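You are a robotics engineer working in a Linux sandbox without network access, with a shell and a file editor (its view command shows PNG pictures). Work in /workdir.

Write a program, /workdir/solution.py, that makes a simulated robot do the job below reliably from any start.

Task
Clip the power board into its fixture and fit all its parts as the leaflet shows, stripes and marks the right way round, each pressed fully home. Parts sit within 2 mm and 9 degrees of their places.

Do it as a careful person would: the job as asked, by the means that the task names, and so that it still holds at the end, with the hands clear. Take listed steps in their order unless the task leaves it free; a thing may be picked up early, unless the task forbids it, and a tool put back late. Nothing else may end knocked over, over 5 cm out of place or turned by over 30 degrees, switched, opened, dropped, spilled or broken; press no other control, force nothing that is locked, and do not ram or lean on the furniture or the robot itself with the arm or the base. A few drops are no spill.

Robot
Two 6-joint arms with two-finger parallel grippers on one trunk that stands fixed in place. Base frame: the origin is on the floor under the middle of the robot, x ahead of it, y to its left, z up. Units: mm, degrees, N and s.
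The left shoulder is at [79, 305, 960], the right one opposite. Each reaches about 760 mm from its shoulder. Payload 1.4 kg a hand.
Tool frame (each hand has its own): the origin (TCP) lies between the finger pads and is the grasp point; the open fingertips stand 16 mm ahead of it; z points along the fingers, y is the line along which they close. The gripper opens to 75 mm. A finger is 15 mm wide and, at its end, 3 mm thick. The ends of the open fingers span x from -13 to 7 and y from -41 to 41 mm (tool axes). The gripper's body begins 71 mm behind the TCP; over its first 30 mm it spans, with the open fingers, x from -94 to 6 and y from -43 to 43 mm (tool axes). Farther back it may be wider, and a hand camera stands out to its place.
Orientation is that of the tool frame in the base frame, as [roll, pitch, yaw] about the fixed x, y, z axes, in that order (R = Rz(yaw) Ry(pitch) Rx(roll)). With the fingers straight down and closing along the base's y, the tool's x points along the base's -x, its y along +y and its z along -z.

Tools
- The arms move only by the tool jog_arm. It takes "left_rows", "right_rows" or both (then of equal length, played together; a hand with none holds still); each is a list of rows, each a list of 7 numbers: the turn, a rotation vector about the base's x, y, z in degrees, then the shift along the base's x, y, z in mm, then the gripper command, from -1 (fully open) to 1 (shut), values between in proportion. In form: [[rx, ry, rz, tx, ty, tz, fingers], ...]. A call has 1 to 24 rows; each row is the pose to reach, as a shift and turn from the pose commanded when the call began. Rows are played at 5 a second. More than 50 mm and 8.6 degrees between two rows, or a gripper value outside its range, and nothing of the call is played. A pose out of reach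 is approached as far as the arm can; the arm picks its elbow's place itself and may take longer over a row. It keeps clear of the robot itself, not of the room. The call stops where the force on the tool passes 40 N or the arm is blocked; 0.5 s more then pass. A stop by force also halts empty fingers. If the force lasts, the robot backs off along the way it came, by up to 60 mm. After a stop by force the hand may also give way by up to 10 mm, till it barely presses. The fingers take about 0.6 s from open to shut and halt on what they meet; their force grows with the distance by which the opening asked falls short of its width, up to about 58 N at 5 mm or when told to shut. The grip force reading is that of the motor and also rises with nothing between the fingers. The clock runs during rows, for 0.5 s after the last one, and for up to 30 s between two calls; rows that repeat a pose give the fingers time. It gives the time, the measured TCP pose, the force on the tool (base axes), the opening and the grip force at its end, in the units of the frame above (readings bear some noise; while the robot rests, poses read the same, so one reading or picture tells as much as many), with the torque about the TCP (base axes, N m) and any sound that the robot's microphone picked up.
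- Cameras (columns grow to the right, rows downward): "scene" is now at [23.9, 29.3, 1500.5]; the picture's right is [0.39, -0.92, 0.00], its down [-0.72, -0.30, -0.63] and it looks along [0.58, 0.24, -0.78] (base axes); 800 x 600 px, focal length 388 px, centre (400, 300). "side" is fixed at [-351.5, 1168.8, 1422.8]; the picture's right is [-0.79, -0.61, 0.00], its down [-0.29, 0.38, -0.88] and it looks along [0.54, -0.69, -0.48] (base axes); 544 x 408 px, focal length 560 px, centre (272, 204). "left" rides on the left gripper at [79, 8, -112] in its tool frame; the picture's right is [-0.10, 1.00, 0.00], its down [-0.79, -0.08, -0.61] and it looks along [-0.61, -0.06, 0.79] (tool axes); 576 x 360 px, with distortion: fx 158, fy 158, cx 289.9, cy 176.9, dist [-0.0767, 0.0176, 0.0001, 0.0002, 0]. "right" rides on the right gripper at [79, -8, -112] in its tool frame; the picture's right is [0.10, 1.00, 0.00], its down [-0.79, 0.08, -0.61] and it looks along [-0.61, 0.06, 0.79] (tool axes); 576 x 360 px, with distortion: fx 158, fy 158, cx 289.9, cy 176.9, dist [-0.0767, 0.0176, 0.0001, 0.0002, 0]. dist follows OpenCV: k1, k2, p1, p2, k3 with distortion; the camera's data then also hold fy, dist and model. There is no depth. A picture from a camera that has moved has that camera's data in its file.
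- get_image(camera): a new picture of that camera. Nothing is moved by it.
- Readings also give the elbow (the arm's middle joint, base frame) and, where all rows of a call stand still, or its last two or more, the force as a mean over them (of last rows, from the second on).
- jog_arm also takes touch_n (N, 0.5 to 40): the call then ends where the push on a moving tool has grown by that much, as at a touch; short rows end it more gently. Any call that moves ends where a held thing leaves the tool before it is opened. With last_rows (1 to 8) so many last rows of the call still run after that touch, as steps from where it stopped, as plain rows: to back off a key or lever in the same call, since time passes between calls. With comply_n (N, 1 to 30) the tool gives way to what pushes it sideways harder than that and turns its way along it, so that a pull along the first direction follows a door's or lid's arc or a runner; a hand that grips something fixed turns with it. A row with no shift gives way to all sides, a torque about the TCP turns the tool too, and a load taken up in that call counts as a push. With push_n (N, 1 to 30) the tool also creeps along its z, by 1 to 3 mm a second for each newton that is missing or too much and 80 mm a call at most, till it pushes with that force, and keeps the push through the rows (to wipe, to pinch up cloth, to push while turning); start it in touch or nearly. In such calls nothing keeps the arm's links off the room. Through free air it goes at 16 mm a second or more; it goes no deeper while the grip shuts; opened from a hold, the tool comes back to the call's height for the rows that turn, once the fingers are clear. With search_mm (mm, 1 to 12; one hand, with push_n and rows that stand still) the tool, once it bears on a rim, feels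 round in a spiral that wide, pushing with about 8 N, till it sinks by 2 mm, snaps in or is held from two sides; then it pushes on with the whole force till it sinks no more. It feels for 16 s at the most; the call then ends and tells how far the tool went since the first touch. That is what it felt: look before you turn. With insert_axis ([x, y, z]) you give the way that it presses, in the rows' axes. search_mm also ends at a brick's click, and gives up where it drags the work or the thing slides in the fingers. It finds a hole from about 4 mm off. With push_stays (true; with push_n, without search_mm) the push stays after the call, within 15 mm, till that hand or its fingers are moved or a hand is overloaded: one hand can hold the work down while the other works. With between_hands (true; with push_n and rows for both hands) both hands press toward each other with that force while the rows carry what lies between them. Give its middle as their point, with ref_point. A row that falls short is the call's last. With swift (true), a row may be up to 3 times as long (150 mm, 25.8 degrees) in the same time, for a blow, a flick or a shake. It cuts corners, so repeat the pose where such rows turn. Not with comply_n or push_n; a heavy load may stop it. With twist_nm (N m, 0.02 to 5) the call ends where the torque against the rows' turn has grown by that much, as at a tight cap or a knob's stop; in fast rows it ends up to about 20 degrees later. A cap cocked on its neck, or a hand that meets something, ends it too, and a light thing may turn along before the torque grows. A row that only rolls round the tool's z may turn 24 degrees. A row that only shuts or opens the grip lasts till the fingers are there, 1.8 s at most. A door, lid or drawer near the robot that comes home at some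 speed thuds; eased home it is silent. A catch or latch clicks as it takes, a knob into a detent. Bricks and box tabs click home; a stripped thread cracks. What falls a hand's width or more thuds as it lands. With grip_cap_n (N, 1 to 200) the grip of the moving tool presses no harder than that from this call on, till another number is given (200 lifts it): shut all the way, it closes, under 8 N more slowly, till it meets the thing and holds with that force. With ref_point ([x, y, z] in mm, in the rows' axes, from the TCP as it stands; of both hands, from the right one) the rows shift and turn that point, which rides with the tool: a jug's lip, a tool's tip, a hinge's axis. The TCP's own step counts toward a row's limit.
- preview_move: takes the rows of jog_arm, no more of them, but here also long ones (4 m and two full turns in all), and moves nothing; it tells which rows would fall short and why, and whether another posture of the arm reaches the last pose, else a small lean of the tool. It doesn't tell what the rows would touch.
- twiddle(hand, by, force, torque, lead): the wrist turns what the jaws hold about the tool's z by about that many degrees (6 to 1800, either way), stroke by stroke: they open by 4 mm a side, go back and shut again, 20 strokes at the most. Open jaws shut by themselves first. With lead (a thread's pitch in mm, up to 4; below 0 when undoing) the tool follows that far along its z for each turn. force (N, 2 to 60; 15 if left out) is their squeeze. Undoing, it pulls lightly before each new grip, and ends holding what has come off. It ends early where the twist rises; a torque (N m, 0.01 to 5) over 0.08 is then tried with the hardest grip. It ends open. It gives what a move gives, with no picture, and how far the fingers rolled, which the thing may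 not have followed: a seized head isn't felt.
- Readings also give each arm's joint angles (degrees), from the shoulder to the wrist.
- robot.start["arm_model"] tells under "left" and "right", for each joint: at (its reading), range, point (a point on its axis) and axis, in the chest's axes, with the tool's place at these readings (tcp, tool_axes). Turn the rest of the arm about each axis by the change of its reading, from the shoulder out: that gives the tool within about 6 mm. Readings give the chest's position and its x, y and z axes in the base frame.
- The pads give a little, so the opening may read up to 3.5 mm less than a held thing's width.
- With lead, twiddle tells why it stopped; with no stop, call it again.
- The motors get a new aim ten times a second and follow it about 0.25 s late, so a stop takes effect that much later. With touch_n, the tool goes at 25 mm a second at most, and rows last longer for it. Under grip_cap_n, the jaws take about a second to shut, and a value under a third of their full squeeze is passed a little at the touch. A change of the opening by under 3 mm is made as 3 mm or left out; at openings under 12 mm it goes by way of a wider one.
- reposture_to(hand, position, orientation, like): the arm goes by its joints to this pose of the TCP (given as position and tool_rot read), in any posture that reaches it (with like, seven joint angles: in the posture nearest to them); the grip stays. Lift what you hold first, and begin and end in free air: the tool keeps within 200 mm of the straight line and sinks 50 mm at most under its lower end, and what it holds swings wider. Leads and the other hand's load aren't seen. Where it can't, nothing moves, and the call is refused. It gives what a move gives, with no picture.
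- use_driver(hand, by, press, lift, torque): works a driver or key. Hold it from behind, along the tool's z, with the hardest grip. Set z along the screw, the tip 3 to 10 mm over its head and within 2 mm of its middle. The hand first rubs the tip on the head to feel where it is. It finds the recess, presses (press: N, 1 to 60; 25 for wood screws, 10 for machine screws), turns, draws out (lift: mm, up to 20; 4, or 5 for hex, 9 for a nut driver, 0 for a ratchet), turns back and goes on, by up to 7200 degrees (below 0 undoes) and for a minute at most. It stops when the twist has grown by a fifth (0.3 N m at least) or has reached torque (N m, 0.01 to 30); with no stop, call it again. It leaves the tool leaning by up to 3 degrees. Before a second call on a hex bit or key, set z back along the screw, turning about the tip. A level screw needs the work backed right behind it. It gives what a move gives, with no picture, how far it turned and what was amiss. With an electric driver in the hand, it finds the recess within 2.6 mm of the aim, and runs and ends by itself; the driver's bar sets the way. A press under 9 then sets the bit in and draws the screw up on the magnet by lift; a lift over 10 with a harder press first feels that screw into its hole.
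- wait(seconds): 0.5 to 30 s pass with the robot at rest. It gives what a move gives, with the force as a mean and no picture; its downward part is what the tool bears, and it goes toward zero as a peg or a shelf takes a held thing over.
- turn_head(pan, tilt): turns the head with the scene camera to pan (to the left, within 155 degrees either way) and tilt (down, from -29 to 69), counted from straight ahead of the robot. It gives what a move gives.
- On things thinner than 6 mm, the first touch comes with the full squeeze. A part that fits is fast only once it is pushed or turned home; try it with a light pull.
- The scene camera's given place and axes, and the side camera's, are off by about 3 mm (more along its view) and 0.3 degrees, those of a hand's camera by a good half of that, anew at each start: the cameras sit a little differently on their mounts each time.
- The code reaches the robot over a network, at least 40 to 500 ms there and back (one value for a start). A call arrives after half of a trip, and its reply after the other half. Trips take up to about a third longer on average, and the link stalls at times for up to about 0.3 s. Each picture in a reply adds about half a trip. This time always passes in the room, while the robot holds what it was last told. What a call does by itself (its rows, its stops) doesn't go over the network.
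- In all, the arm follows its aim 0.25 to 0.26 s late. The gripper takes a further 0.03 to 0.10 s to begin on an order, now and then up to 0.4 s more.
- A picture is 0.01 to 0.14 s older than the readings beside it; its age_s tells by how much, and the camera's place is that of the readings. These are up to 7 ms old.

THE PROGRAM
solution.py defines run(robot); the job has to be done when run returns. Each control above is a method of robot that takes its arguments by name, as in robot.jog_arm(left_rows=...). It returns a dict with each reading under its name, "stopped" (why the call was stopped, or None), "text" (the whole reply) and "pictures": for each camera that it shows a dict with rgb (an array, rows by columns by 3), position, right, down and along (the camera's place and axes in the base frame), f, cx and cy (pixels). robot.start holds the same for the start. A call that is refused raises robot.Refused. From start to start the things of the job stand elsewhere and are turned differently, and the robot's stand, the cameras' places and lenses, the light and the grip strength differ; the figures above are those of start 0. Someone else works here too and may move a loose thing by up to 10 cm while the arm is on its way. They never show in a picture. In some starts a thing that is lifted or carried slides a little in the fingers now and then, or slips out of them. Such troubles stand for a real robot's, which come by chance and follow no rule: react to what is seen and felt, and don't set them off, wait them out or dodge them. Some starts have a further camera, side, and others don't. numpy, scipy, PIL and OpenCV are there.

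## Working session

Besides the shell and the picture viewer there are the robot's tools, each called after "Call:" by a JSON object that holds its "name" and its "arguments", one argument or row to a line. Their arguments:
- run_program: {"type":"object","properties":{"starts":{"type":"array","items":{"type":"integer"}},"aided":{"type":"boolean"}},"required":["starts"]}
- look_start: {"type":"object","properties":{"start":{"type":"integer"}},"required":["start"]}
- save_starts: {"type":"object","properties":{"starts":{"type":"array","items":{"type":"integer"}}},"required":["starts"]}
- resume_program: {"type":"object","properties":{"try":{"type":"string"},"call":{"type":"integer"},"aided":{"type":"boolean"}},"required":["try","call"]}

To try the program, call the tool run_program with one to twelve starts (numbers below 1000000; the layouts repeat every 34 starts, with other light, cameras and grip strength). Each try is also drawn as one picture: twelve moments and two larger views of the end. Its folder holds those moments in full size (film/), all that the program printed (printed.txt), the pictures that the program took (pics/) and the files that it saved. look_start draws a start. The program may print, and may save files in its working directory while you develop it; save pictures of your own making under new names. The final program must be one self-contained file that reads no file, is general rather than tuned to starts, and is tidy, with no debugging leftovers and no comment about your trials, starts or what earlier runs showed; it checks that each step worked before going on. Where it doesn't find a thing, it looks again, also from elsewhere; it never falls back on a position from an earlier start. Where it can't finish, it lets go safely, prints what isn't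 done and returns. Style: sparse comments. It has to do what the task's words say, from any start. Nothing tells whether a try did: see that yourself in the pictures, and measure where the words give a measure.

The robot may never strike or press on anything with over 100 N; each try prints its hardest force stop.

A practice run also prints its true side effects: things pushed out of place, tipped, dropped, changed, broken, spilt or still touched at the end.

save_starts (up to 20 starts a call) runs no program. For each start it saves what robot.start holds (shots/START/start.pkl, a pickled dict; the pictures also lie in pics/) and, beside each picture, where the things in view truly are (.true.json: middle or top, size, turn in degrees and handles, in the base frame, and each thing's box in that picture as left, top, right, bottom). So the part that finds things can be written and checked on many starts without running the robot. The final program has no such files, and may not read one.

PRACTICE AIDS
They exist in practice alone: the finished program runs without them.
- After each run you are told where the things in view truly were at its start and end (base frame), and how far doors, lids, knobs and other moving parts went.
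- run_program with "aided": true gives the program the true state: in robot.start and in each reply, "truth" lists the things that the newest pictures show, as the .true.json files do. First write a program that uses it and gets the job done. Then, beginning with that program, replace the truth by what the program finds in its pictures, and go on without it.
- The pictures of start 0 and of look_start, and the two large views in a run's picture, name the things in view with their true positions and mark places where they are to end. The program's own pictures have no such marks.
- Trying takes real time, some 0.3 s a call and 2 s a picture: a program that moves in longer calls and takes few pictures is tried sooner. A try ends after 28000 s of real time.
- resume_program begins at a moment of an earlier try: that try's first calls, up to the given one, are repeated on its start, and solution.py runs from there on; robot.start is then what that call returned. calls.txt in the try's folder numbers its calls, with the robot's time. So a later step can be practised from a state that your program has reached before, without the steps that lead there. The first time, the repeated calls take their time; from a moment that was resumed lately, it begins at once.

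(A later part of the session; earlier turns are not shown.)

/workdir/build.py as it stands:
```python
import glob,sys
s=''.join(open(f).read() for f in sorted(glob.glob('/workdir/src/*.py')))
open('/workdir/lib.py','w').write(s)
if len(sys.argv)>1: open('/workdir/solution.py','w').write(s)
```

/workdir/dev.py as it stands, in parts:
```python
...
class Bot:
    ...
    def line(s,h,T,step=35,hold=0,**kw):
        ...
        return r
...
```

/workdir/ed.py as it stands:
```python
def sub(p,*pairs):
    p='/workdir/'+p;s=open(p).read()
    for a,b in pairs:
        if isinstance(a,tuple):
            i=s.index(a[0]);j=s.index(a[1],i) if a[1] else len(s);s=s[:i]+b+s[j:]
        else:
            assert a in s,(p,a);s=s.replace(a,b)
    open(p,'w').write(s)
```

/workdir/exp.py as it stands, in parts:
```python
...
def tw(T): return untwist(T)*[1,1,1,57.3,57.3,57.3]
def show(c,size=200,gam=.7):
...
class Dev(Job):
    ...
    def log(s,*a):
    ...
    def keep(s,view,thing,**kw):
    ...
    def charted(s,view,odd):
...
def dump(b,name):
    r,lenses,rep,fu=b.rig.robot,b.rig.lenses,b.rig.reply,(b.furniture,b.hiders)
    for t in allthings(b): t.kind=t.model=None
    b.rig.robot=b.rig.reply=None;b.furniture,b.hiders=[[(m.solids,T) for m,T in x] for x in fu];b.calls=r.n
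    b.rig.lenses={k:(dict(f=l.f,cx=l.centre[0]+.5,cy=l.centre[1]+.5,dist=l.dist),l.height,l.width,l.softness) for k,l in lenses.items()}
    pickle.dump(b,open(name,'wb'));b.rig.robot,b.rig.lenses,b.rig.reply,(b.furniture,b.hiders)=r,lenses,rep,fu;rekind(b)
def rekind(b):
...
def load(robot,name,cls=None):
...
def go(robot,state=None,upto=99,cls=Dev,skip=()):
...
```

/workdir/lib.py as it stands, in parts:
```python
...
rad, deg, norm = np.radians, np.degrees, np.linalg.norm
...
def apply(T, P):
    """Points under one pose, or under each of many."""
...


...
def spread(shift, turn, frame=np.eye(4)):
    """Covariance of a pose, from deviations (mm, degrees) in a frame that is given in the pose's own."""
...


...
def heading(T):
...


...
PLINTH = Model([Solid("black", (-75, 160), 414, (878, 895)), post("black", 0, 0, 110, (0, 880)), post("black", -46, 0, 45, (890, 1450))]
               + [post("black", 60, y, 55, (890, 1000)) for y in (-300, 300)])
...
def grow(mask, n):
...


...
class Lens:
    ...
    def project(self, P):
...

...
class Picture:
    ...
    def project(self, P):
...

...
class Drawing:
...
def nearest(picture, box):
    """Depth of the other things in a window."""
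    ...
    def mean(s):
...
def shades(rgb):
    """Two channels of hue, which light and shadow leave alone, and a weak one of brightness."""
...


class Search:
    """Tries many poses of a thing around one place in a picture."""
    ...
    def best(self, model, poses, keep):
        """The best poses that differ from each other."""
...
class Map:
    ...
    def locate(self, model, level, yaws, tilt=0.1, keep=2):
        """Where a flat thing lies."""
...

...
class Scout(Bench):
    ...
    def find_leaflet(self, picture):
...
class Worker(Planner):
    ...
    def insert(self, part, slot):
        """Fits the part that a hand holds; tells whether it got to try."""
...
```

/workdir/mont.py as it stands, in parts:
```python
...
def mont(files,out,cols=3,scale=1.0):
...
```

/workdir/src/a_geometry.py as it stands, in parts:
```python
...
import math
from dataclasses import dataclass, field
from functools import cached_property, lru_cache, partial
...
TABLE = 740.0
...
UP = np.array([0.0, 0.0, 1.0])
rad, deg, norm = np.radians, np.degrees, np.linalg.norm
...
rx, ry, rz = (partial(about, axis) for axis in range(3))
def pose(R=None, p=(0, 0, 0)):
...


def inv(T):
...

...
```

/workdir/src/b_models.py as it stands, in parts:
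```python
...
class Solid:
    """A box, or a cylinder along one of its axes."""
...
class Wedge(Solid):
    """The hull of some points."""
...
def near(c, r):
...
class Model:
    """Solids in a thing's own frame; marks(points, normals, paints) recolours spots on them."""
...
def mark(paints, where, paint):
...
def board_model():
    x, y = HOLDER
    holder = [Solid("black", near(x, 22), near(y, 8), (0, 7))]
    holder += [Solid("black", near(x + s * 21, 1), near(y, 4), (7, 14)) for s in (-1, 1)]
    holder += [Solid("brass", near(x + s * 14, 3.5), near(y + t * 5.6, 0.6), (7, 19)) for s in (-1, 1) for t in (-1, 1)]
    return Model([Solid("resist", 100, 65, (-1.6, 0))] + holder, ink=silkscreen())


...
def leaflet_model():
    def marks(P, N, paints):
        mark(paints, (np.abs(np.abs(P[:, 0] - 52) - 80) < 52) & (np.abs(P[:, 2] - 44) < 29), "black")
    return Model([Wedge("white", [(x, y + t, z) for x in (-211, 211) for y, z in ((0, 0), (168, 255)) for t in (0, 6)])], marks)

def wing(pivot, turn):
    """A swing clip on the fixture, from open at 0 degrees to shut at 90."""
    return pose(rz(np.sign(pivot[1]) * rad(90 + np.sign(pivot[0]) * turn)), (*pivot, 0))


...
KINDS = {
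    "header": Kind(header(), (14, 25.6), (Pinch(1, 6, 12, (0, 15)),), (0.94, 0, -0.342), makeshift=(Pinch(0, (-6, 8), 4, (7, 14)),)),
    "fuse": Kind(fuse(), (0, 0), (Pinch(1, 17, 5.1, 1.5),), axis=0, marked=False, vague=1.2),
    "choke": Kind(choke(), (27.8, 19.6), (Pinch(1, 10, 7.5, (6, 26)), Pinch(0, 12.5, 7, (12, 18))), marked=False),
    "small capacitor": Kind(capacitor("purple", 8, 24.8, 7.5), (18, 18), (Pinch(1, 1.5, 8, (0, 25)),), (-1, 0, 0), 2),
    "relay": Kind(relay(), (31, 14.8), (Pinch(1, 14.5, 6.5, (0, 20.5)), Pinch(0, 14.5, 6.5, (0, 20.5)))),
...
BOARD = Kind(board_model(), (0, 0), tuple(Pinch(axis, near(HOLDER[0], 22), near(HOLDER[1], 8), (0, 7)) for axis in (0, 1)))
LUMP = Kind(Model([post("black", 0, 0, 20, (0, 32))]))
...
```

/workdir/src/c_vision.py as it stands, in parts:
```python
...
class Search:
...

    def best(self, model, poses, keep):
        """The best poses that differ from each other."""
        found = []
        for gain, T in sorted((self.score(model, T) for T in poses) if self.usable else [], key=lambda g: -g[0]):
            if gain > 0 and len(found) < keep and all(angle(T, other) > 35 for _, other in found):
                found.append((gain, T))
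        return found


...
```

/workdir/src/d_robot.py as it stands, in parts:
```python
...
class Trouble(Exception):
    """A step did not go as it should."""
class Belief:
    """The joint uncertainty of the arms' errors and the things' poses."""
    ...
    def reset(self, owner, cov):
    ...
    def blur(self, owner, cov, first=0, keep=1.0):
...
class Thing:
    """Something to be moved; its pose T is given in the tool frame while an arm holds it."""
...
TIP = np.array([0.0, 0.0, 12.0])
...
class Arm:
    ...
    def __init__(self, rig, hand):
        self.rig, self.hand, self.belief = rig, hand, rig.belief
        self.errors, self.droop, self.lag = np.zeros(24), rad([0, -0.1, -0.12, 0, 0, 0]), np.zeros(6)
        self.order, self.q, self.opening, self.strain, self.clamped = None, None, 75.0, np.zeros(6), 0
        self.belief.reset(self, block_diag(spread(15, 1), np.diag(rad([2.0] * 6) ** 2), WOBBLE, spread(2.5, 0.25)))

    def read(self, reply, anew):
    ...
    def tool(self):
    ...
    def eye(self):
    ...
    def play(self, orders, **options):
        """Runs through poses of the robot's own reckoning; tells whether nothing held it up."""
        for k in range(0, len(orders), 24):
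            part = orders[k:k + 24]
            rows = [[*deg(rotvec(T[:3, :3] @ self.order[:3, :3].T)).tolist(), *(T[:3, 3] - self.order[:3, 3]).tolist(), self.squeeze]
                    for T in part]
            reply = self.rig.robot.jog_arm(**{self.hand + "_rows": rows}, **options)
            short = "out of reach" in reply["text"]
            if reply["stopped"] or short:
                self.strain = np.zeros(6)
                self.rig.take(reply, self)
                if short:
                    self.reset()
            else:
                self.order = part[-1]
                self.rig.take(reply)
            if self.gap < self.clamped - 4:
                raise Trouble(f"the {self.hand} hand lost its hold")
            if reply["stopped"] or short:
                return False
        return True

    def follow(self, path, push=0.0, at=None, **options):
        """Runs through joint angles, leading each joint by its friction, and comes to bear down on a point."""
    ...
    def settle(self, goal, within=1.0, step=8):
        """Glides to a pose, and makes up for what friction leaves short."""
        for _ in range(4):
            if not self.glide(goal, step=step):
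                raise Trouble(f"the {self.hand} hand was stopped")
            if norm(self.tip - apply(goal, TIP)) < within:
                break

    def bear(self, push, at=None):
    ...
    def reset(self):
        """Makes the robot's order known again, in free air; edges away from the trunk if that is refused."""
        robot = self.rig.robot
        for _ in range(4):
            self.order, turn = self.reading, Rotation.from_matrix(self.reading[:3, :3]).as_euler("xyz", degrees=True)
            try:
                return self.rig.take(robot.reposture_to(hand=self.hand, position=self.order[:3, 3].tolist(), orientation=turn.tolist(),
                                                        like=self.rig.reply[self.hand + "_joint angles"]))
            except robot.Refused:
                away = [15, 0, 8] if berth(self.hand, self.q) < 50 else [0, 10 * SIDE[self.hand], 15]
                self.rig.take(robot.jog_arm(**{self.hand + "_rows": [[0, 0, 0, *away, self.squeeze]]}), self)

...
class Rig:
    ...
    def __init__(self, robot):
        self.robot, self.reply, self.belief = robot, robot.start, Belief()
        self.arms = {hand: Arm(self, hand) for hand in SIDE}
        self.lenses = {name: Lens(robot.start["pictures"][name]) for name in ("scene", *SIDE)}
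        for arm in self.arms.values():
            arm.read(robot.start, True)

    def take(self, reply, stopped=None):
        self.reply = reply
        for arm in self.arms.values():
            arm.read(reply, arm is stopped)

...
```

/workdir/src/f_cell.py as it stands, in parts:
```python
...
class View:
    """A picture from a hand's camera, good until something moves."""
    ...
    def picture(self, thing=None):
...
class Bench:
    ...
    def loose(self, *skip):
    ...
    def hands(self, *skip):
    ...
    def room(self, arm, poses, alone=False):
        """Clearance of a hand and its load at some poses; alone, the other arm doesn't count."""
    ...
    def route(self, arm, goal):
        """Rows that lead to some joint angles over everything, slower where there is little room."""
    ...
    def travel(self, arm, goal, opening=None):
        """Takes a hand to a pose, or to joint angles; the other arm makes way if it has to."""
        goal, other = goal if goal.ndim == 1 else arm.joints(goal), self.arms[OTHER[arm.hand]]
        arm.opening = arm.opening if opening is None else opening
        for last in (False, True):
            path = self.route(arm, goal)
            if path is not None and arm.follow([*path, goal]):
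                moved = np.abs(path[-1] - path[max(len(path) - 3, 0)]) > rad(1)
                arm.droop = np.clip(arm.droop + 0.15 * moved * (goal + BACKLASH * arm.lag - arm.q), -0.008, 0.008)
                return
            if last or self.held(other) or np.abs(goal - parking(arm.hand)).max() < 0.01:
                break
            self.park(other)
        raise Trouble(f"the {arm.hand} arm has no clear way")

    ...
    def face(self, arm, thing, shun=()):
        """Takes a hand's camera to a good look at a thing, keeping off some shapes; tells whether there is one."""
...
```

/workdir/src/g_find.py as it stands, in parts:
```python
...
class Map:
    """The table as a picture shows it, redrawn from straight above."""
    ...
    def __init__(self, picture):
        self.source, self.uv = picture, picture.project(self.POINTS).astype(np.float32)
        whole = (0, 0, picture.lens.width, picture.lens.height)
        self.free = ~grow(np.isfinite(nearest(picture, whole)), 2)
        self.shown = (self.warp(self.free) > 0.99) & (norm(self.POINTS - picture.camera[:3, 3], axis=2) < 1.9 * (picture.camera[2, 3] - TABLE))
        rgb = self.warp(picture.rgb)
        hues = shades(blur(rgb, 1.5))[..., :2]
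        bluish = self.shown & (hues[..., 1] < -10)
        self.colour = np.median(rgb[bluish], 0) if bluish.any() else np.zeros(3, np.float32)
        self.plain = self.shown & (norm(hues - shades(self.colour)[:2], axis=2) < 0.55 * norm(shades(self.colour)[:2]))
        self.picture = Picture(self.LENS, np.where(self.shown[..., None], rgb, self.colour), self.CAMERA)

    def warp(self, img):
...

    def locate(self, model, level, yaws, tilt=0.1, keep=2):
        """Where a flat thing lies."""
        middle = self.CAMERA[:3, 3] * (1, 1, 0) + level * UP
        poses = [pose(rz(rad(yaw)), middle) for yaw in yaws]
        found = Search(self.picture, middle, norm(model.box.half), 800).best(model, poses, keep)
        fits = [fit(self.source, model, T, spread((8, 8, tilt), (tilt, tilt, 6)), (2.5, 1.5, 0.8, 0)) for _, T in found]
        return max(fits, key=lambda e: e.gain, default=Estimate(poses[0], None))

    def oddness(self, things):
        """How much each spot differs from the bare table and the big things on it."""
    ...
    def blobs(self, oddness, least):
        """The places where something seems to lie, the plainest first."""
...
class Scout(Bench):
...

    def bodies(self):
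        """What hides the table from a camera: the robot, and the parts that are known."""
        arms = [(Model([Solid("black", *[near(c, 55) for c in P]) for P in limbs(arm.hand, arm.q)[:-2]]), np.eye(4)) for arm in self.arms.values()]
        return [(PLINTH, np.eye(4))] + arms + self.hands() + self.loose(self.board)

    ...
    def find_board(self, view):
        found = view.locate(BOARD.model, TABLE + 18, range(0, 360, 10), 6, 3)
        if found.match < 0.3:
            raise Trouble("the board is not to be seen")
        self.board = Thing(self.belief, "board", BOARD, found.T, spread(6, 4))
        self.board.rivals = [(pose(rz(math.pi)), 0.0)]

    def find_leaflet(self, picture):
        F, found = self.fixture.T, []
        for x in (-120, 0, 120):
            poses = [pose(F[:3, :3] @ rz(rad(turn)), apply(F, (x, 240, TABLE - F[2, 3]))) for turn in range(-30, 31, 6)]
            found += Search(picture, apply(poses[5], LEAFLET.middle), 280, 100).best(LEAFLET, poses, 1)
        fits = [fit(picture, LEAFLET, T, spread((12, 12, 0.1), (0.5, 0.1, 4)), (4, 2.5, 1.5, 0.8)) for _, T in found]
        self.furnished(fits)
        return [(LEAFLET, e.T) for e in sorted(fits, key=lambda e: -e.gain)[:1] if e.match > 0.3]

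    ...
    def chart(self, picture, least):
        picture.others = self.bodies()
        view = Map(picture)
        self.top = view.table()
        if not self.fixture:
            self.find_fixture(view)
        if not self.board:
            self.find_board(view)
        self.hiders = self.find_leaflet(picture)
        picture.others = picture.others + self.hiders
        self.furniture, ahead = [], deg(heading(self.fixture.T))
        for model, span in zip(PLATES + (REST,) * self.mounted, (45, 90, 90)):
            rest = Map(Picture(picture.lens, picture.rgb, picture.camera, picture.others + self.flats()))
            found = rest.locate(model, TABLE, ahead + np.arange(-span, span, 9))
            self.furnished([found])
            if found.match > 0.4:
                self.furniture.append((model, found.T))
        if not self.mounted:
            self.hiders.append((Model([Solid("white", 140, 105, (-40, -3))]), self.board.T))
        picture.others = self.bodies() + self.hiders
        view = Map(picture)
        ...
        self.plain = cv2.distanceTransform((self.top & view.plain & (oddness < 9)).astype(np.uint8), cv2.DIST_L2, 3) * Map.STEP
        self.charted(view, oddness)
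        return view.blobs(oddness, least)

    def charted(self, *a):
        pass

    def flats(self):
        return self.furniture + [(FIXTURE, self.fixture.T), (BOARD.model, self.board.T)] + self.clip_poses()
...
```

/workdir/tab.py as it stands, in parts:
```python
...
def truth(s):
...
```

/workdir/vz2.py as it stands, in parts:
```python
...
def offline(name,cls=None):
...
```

```bash
cd /workdir
cat > t51.py <<'E'
from vz2 import *
def scene(f):
    d,C,qs=pickle.load(open(f[:-3]+'pkl','rb'));rgb=cv2.imread(f)[...,::-1].copy();return Picture(Lens(dict(d,rgb=rgb)),rgb,C,[(PLINTH,np.eye(4))])
if __name__=='__main__':
  ims=[]
  for s in (0,7,17,22):
    f=sorted(glob.glob(f'runs/036_start{s}/scene*.png'))[0];P=scene(f);st=sorted(glob.glob(f'runs/036_start{s}/state*'),key=lambda f:int(f.split('state')[-1][:-4]))[1];b=offline(st[5:-4])
    b.furnished=lambda fits:setattr(b,'fits',fits);b.find_leaflet(P);e=max(b.fits,key=lambda e:e.gain);print(s,[(int(e.gain),round(float(e.match),2),round(float(e.presence),2)) for e in b.fits],tw(inv(b.fixture.T)@e.T));ims.append(show(e.last,250))
    m=Map(P);e=m.locate(BOARD.model, TABLE + 18, range(0, 360, 10), 6, 3);print(' board',e.match,e.gain,e.presence,tw(e.T))
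  mont(ims,'v/a.png',2,1)
E
rm -f v/*; python t51.py; head -12 runs/036_start17/log.txt
```

```text
0 [(2567, 0.44, 0.77), (2572, 0.44, 0.77)] [ 13.4 232.3 -11.4   4.    0.5   5.6]
 board 0.84945303 1367.5822 0.6567476 [ 473.   597.4  759.2   -1.9   10.4 -153.6]
7 [(365, 0.25, 0.71), (386, 0.26, 0.71)] [104.5 193.  -11.    2.3   0.6  -2.1]
 board 0.79523385 1099.7937 0.9399845 [637.3 316.  755.   -0.1  -0.1 -96.6]
17 [(-507, 0.24, -0.16), (1689, 0.37, 0.76), (1688, 0.37, 0.76)] [  8.5 243.2 -11.3   4.1   0.7  13.2]
 board 0.80847144 881.6188 0.6490818 [610.6 364.2 755.5  -6.7  -1.8 -35.8]
22 [(951, 0.34, 0.78), (949, 0.34, 0.78)] [ 35.8 238.9 -10.9   3.7  -0.3  -1.1]
 board 0.80738115 950.1715 0.947672 [481.3 395.5 754.5   0.4  -0.5 -80.8]
0 == 0 find the things call 0 cpu 0 MB 130
9 TROUBLE the board is not to be seen
14 TROUBLE the board is not to be seen
18 TROUBLE the board is not to be seen
22  furn [(-507, 0.24), (1689, 0.37), (1688, 0.37)]
22  furn [(878, 0.73)]
22  furn [(939, 0.87)]
33   see 2 l fixture 0.8 2447 0.89 
37   see 3 l fixture 0.84 1597 0.87 
41   see 4 l fixture 0.78 1190 0.88 
43   see 5 l fixture 0.81 1800 0.9 
46   see 6 l fixture 0.82 1777 0.91 
```

View /workdir/v/a.png

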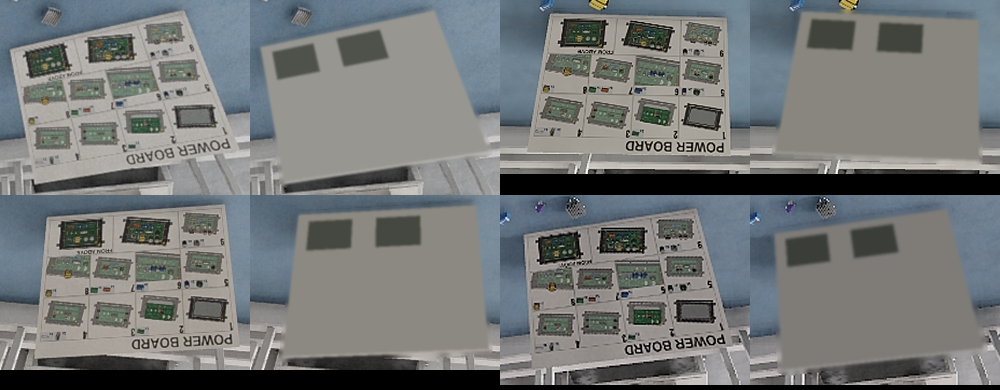

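```bash
cd /workdir && cat > t52.py <<'E'
from t51 import *
ims=[]
for s in (0,17):
    f=sorted(glob.glob(f'runs/036_start{s}/scene*.png'))[0];P=scene(f);st=sorted(glob.glob(f'runs/036_start{s}/state*'),key=lambda f:int(f.split('state')[-1][:-4]))[1];b=offline(st[5:-4])
    b.furnished=lambda fits:setattr(b,'fits',fits);b.find_leaflet(P);e=max(b.fits,key=lambda e:e.gain)
    x,z=np.meshgrid(np.arange(-240,240.),np.arange(280,-20.,-1));uv=P.project(apply(e.T,np.dstack([x,z*168/255,z]).reshape(-1,3))).reshape(*x.shape,2).astype(np.float32)
    i=cv2.remap(P.rgb[...,::-1].copy(),uv,None,cv2.INTER_CUBIC)
    for X in range(-200,201,50): cv2.line(i,(X+240,290),(X+240,300),(0,0,255))
    for Z in range(0,260,50): cv2.line(i,(0,280-Z),(12,280-Z),(0,0,255))
    ims.append(i)
mont(ims,'v/a.png',2,1)
E
rm -f v/*; python t52.py
```

```text
(no output)
```

View /workdir/v/a.png

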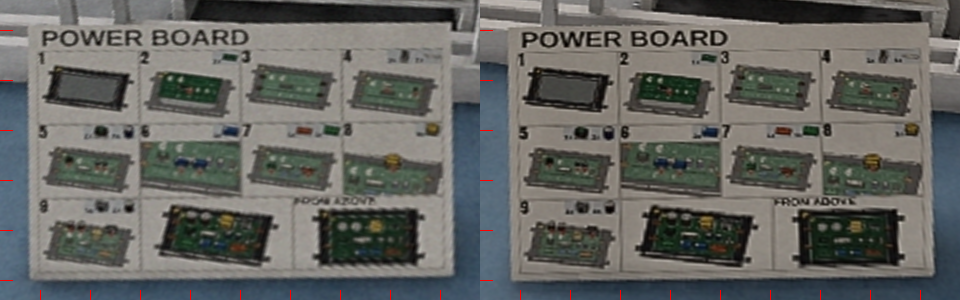

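```bash
cd /workdir && cat > e1.py <<'E'
from ed import sub
sub('src/b_models.py',
(('        mark(paints, (np.abs(np.abs(P[:, 0] - 52) - 80)','\n\n\ndef wing'),
'''        x, z = P[:, 0], P[:, 2]
        mark(paints, (np.abs(np.abs(np.abs(x) - 100) - 50) < 41) & (np.abs(z % 81 - 34) < 22) & (z < 230) & ((z > 80) | (x < -100)), "floor")
        mark(paints, (np.abs(np.abs(x - 53) - 79) < 53) & (np.abs(z - 46) < 29), "black")
    return Model([Wedge("white", [(x, y + t, z) for x in (-211, 211) for y, z in ((0, 0), (150, 266)) for t in (0, 6)])], marks)'''),
('''holder = [Solid("black", near(x, 22), near(y, 8), (0, 7))]
    holder += [Solid("black", near(x + s * 21, 1), near(y, 4), (7, 14)) for s in (-1, 1)]
    holder += [Solid("brass", near(x + s * 14, 3.5), near(y + t * 5.6, 0.6), (7, 19)) for s in (-1, 1) for t in (-1, 1)]''',
'''holder = [Solid("black", near(x, 22), near(y, 8), (0, 8))]
    holder += [Solid("black", near(x + s * 21, 1), near(y, 4.2), (8, 14.5)) for s in (-1, 1)]
    holder += [Solid("brass", near(x + s * 14.4, 3.5), near(y + t * 6.3, 0.9), (8, 19.5)) for s in (-1, 1) for t in (-1, 1)]'''))
sub('src/d_robot.py',
('self.order, self.q, self.opening, self.strain, self.clamped = None, None, 75.0, np.zeros(6), 0',
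 'self.order, self.q, self.opening, self.strain, self.clamped, self.adrift = None, None, 75.0, np.zeros(6), 0, False'),
('''                self.strain = np.zeros(6)
                self.rig.take(reply, self)''','''                self.strain, self.adrift = np.zeros(6), True
                self.rig.take(reply, self)'''),
('''            if norm(self.tip - apply(goal, TIP)) < within:
                break
''','''            if (miss := norm(self.tip - apply(goal, TIP))) < within:
                return
        if miss > 2.5 + within:
            self.adrift = True
            raise Trouble(f"the {self.hand} hand doesn't get to where it should")
'''),
('''        robot = self.rig.robot
        for _ in range(4):
''','''        robot, self.adrift = self.rig.robot, False
        for _ in range(4):
'''),
('''        self.reply = reply
''','''        self.reply = reply
        self.snapped |= "heard: snap" in reply["text"]
'''),
('self.robot, self.reply, self.belief = robot, robot.start, Belief()','self.robot, self.reply, self.belief, self.snapped = robot, robot.start, Belief(), False'))
sub('src/f_cell.py',
('''            if path is not None and arm.follow([*path, goal]):
''','''            if path is not None and arm.follow([*path, goal]):
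                if arm.adrift or norm(arm.tip - apply(arm.poses(goal), TIP)) > 9:
                    arm.reset()
                    return arm.settle(arm.poses(goal), 3)
'''),
('''        for last in (False, True):
            path = self.route(arm, goal)
''','''        for last in (False, True):
            if arm.adrift and self.room(arm, arm.tool[None])[0] > 8:
                arm.reset()
            path = self.route(arm, goal)
'''))
sub('src/g_find.py',
('''    def locate(self, model, level, yaws, tilt=0.1, keep=2):
        """Where a flat thing lies."""
        middle = self.CAMERA[:3, 3] * (1, 1, 0) + level * UP
        poses = [pose(rz(rad(yaw)), middle) for yaw in yaws]
        found = Search(self.picture, middle, norm(model.box.half), 800).best(model, poses, keep)
''','''    def greenest(self):
        red, yellow, _ = np.moveaxis(shades(self.picture.rgb), -1, 0)
        u, v = cv2.minMaxLoc(blur(((red < -25) & (yellow > -5)).astype(np.float32), 25))[3]
        return self.POINTS[v, u]

    def locate(self, model, level, yaws, tilt=0.1, keep=2, middle=CAMERA[:3, 3], reach=800):
        """Where a flat thing lies."""
        middle = middle * (1, 1, 0) + level * UP
        poses = [pose(rz(rad(yaw)), middle) for yaw in yaws]
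        found = Search(self.picture, middle, norm(model.box.half), reach).best(model, poses, keep)
'''),
('''        found = view.locate(BOARD.model, TABLE + 18, range(0, 360, 10), 6, 3)
        if found.match < 0.3:
''','''        for reach in (60, 800):
            found = view.locate(BOARD.model, TABLE + 18, range(0, 360, 6), 6, 4, view.greenest(), reach)
            if found.match > 0.45:
                break
        else:
'''),
('[:1] if e.match > 0.3]','[:1] if e.match > 0.2 and e.presence > 0.3]'),
('''        """What hides the table from a camera: the robot, and the parts that are known."""''','''        """What hides the table from a camera: the robot, and the parts that are held or fitted."""'''),
('self.hands() + self.loose(self.board)','self.hands() + self.loose(self.board, *self.spare())'),
('''        self.charted(view, oddness)
        return view.blobs(oddness, least)
''','''        self.charted(view, oddness)
        for part in self.spare():
            cover = view.warp(np.isfinite(nearest(replace(picture, others=[(part.model, part.T)]), view.whole))) > 0.5
            if (cover & view.shown).sum() > 0.7 * cover.sum() and np.mean(oddness[cover & view.shown] > 8) < 0.2:
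                self.parts.remove(part)
        return view.blobs(oddness * view.warp(~grow(np.isfinite(nearest(replace(picture, others=self.loose(self.board)), view.whole)), 2)), least)
'''),
('''        whole = (0, 0, picture.lens.width, picture.lens.height)
        self.free = ~grow(np.isfinite(nearest(picture, whole)), 2)''','''        self.whole = (0, 0, picture.lens.width, picture.lens.height)
        self.free = ~grow(np.isfinite(nearest(picture, self.whole)), 2)'''),
('Map(Picture(picture.lens, picture.rgb, picture.camera, picture.others + self.flats()))','Map(replace(picture, others=picture.others + self.flats()))'),
('''    def bodies(self):''','''    def spare(self):
        return [part for part in self.parts if not part.slot and not part.holder]

    def bodies(self):'''))
sub('src/a_geometry.py',('dataclass, field','dataclass, field, replace'))
E
python e1.py && python build.py && sed -i 's/^    m=Map(P);e=.*/    m=Map(P);t=time.time();b.board=None;b.find_board(m);print(m.greenest(),tw(b.board.T),time.time()-t)/' t51.py && python t51.py
cat > solution.py <<'E'
import sys; sys.path.insert(0,'/workdir')
from exp import *
class D(Dev):
    def in_fixture(s,p): return True
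    def missing(s): return list(KINDS)
    def identify(s,view,place):
        s.keep(view,None,place=place,true=view.true,k=0);s.log('ident',s.n,place[:2])
        lump=Thing(Belief(),'lump',LUMP,pose(None,(*place[:2],TABLE)),np.eye(6));lump.eyes=[apply(inv(lump.T),view.arm.eye)]
        if s.face(view.arm,lump,shun=[(lump.model,lump.T)]):
            v=View(s,view.arm);s.keep(v,None,place=place,true=v.true,k=1)
def run(robot): go(robot,upto=1,cls=D)
E
sed -i 's/return b.log/return b.log/' exp.py; python - <<'E'
import re
s=open('/workdir/exp.py').read()
s=s.replace("pickle.dump(b,open(name,'wb'));","c=b.__class__;b.__class__=Dev;pickle.dump(b,open(name,'wb'));b.__class__=c;")
open('/workdir/exp.py','w').write(s)
E
df -h /workdir | tail -1; du -sh runs
```

```text
0 [(3592, 0.54, 0.83), (3591, 0.54, 0.83)] [ 11.8 233.9 -11.2   2.    0.3   4.6]
[459. 597. 749.] [ 472.9  597.2  759.4   -2.    10.4 -153.6] 0.7049560546875
7 [(2272, 0.44, 0.77), (2255, 0.44, 0.77)] [103.8 191.3 -11.3   0.    0.1  -2.4]
[641. 309. 749.] [637.3 316.1 754.9  -0.1  -0.1 -96.6] 0.6755006313323975
17 [(2800, 0.48, 0.81), (2788, 0.48, 0.81)] [  6.7 243.7 -11.2   1.    0.2  12.4]
/dev/vda        252G  2.6G   79G   4% /
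903M	runsTraceback (most recent call last):
  File "/workdir/t51.py", line 9, in <module>
    m=Map(P);t=time.time();b.board=None;b.find_board(m);print(m.greenest(),tw(b.board.T),time.time()-t)
                                        ~~~~~~~~~~~~^^^
  File "/workdir/lib.py", line 1788, in find_board
    raise Trouble("the board is not to be seen")
lib.Trouble: the board is not to be seen
```

```bash
cd /workdir && cat > t53.py <<'E'
from t51 import *
P=scene(sorted(glob.glob(f'runs/036_start17/scene*.png'))[0]);m=Map(P);g=m.greenest();print(g)
mid=g*(1,1,0)+(TABLE+18)*UP;S=Search(m.picture,mid,120,60)
ims=[]
for gain,T in S.best(BOARD.model,[pose(rz(rad(y)),mid) for y in range(0,360,6)],4):
    for sc in ((2.5,1.5,.8,0),(4,2.5,2.5,1.5,1.5,.8,0)):
        e=fit(P,BOARD.model,T,spread((8,8,6),(6,6,6)),sc);print(int(gain),tw(T),e.match,tw(e.T))
    ims.append(show(e.last,150))
mont(ims,'v/a.png',2,1)
E
rm -f v/*; python t53.py
```

```text
[627. 343. 749.]Traceback (most recent call last):
  File "/workdir/t53.py", line 9, in <module>
    mont(ims,'v/a.png',2,1)
    ~~~~^^^^^^^^^^^^^^^^^^^
  File "/workdir/mont.py", line 5, in mont
    h=max(i.shape[0] for i in ims);w=max(i.shape[1] for i in ims)
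ValueError: max() iterable argument is empty
```

```bash
cd /workdir && python - <<'E'
from ed import sub
sub('src/c_vision.py',('def best(self, model, poses, keep):','def best(self, model, poses, keep, least=0):'),('if gain > 0 and len(found)','if gain > least and len(found)'))
sub('src/g_find.py',('reach).best(model, poses, keep)','reach).best(model, poses, keep, -1e8)'),('(tilt, tilt, 6)), (2.5, 1.5, 0.8, 0))','(tilt, tilt, 6)), (2.5, 2.5, 1.5, 0.8, 0))'))
E
python build.py; python t53.py; cat > t54.py <<'E'
from t51 import *
from tab import truth
for s in range(40):
    st=pickle.load(open(f'shots/{s}/start.pkl','rb'));d=st['pictures']['scene']
    P=Picture(Lens(d),d['rgb'],pose(Rotation.from_matrix(np.stack([d["right"],d["down"],d["along"]],1)).as_matrix(),d['position']),[(PLINTH,np.eye(4))])
    class B(Scout):
        def __init__(s): s.belief=Belief()
    b=B();t=[x for x in truth(s) if x['name']=='power board'][0]
    try: b.find_board(Map(P));d=b.board.T[:2,3]-t['centre'][:2];y=(deg(heading(b.board.T))-t['yaw']+180)%360-180;print(s,'ok' if norm(d)<30 and abs(y)<5 else (d,y),end='; ')
    except Trouble: print(s,'NO',end='; ')
E
python t54.py
```

```text
[627. 343. 749.]
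0 (array([442.1, 258.6]), np.float64(-7.3362358137811725)); 1 NO; 2 ok; 3 ok; 4 (array([  299.2, -1229.4]), np.float64(-77.63853525032113)); 5 NO; 6 NO; 7 NO; 8 NO; 9 ok; 10 NO; 11 ok; 12 ok; 13 (array([ 210.3, -884.2]), np.float64(86.67411329949402)); 14 ok; 15 NO; 16 NO; 17 ok; 18 ok; 19 NO; 20 ok; 21 ok; 22 ok; 23 ok; 24 (array([-461.9,  570.2]), np.float64(-161.949257069442)); 25 ok; 26 ok; 27 ok; 28 ok; 29 (array([-432.2,  478.2]), np.float64(176.7398487459153)); 30 (array([-503.8,  271.5]), np.float64(175.45956065564457)); 31 ok; 32 ok; 33 ok; 34 ok; 35 ok; 36 ok; 37 NO; 38 ok; 39 NO; Traceback (most recent call last):
  File "/workdir/t53.py", line 9, in <module>
    mont(ims,'v/a.png',2,1)
    ~~~~^^^^^^^^^^^^^^^^^^^
  File "/workdir/mont.py", line 5, in mont
    h=max(i.shape[0] for i in ims);w=max(i.shape[1] for i in ims)
ValueError: max() iterable argument is empty
```

```bash
cd /workdir && sed -i 's/if found.match > 0.45:/if found.match > 0.5 and found.presence > 0.3 and found.gain > 0:/' src/g_find.py && python build.py && sed -i 's/range(0,360,6)\],4)/range(0,360,6)],4,-1e8)/' t53.py && python t53.py; python t54.py; python t51.py | tail -4
```

```text
[627. 343. 749.]
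-37 [617. 367. 758.   0.   0. -30.] 0.80914533 [611.  364.5 755.   -6.7  -1.8 -35.8]
-37 [617. 367. 758.   0.   0. -30.] 0.8091256 [610.8 364.3 755.2  -6.6  -1.8 -35.8]
-797 [617. 361. 758.   0.   0. 150.] 0.35173815 [609.1 362.8 756.5  -2.6   8.3 144.1]
-797 [617. 361. 758.   0.   0. 150.] 0.34885865 [609.1 362.7 756.3  -2.6   8.3 144.4]
-1296 [651.  374.9 758.    0.    0.   48. ] 0.16391683 [640.2 368.2 774.5  -0.2  -6.2  45.6]
-1296 [651.  374.9 758.    0.    0.   48. ] 0.30977747 [665.6 380.7 758.9  -4.   -9.5  51.9]
-1303 [ 565.1  345.   758.    -0.    -0.  -150. ] 0.117745206 [ 538.9  329.4  787.3    0.9  -13.8 -149.2]
-1303 [ 565.1  345.   758.    -0.    -0.  -150. ] 0.097021714 [ 533.   326.9  795.8    1.7  -17.4 -150.1]
0 NO; 1 NO; 2 ok; 3 ok; 4 NO; 5 NO; 6 NO; 7 NO; 8 NO; 9 ok; 10 NO; 11 ok; 12 ok; 13 NO; 14 ok; 15 NO; 16 NO; 17 ok; 18 ok; 19 NO; 20 ok; 21 NO; 22 ok; 23 ok; 24 NO; 25 ok; 26 ok; 27 NO; 28 ok; 29 NO; 30 NO; 31 ok; 32 ok; 33 NO; 34 NO; 35 NO; 36 ok; 37 NO; 38 ok; 39 NO; 17 [(2800, 0.48, 0.81), (2788, 0.48, 0.81)] [  6.7 243.7 -11.2   1.    0.2  12.4]
[627. 343. 749.] [610.8 364.4 755.2  -6.7  -1.8 -35.8] 1.156104326248169
22 [(2129, 0.49, 0.85), (2131, 0.49, 0.85)] [ 33.5 238.9 -11.    1.6  -0.1  -2.2]
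[487. 387. 749.] [480.6 395.  755.4   0.5  -0.7 -80.9] 0.9153814315795898
```

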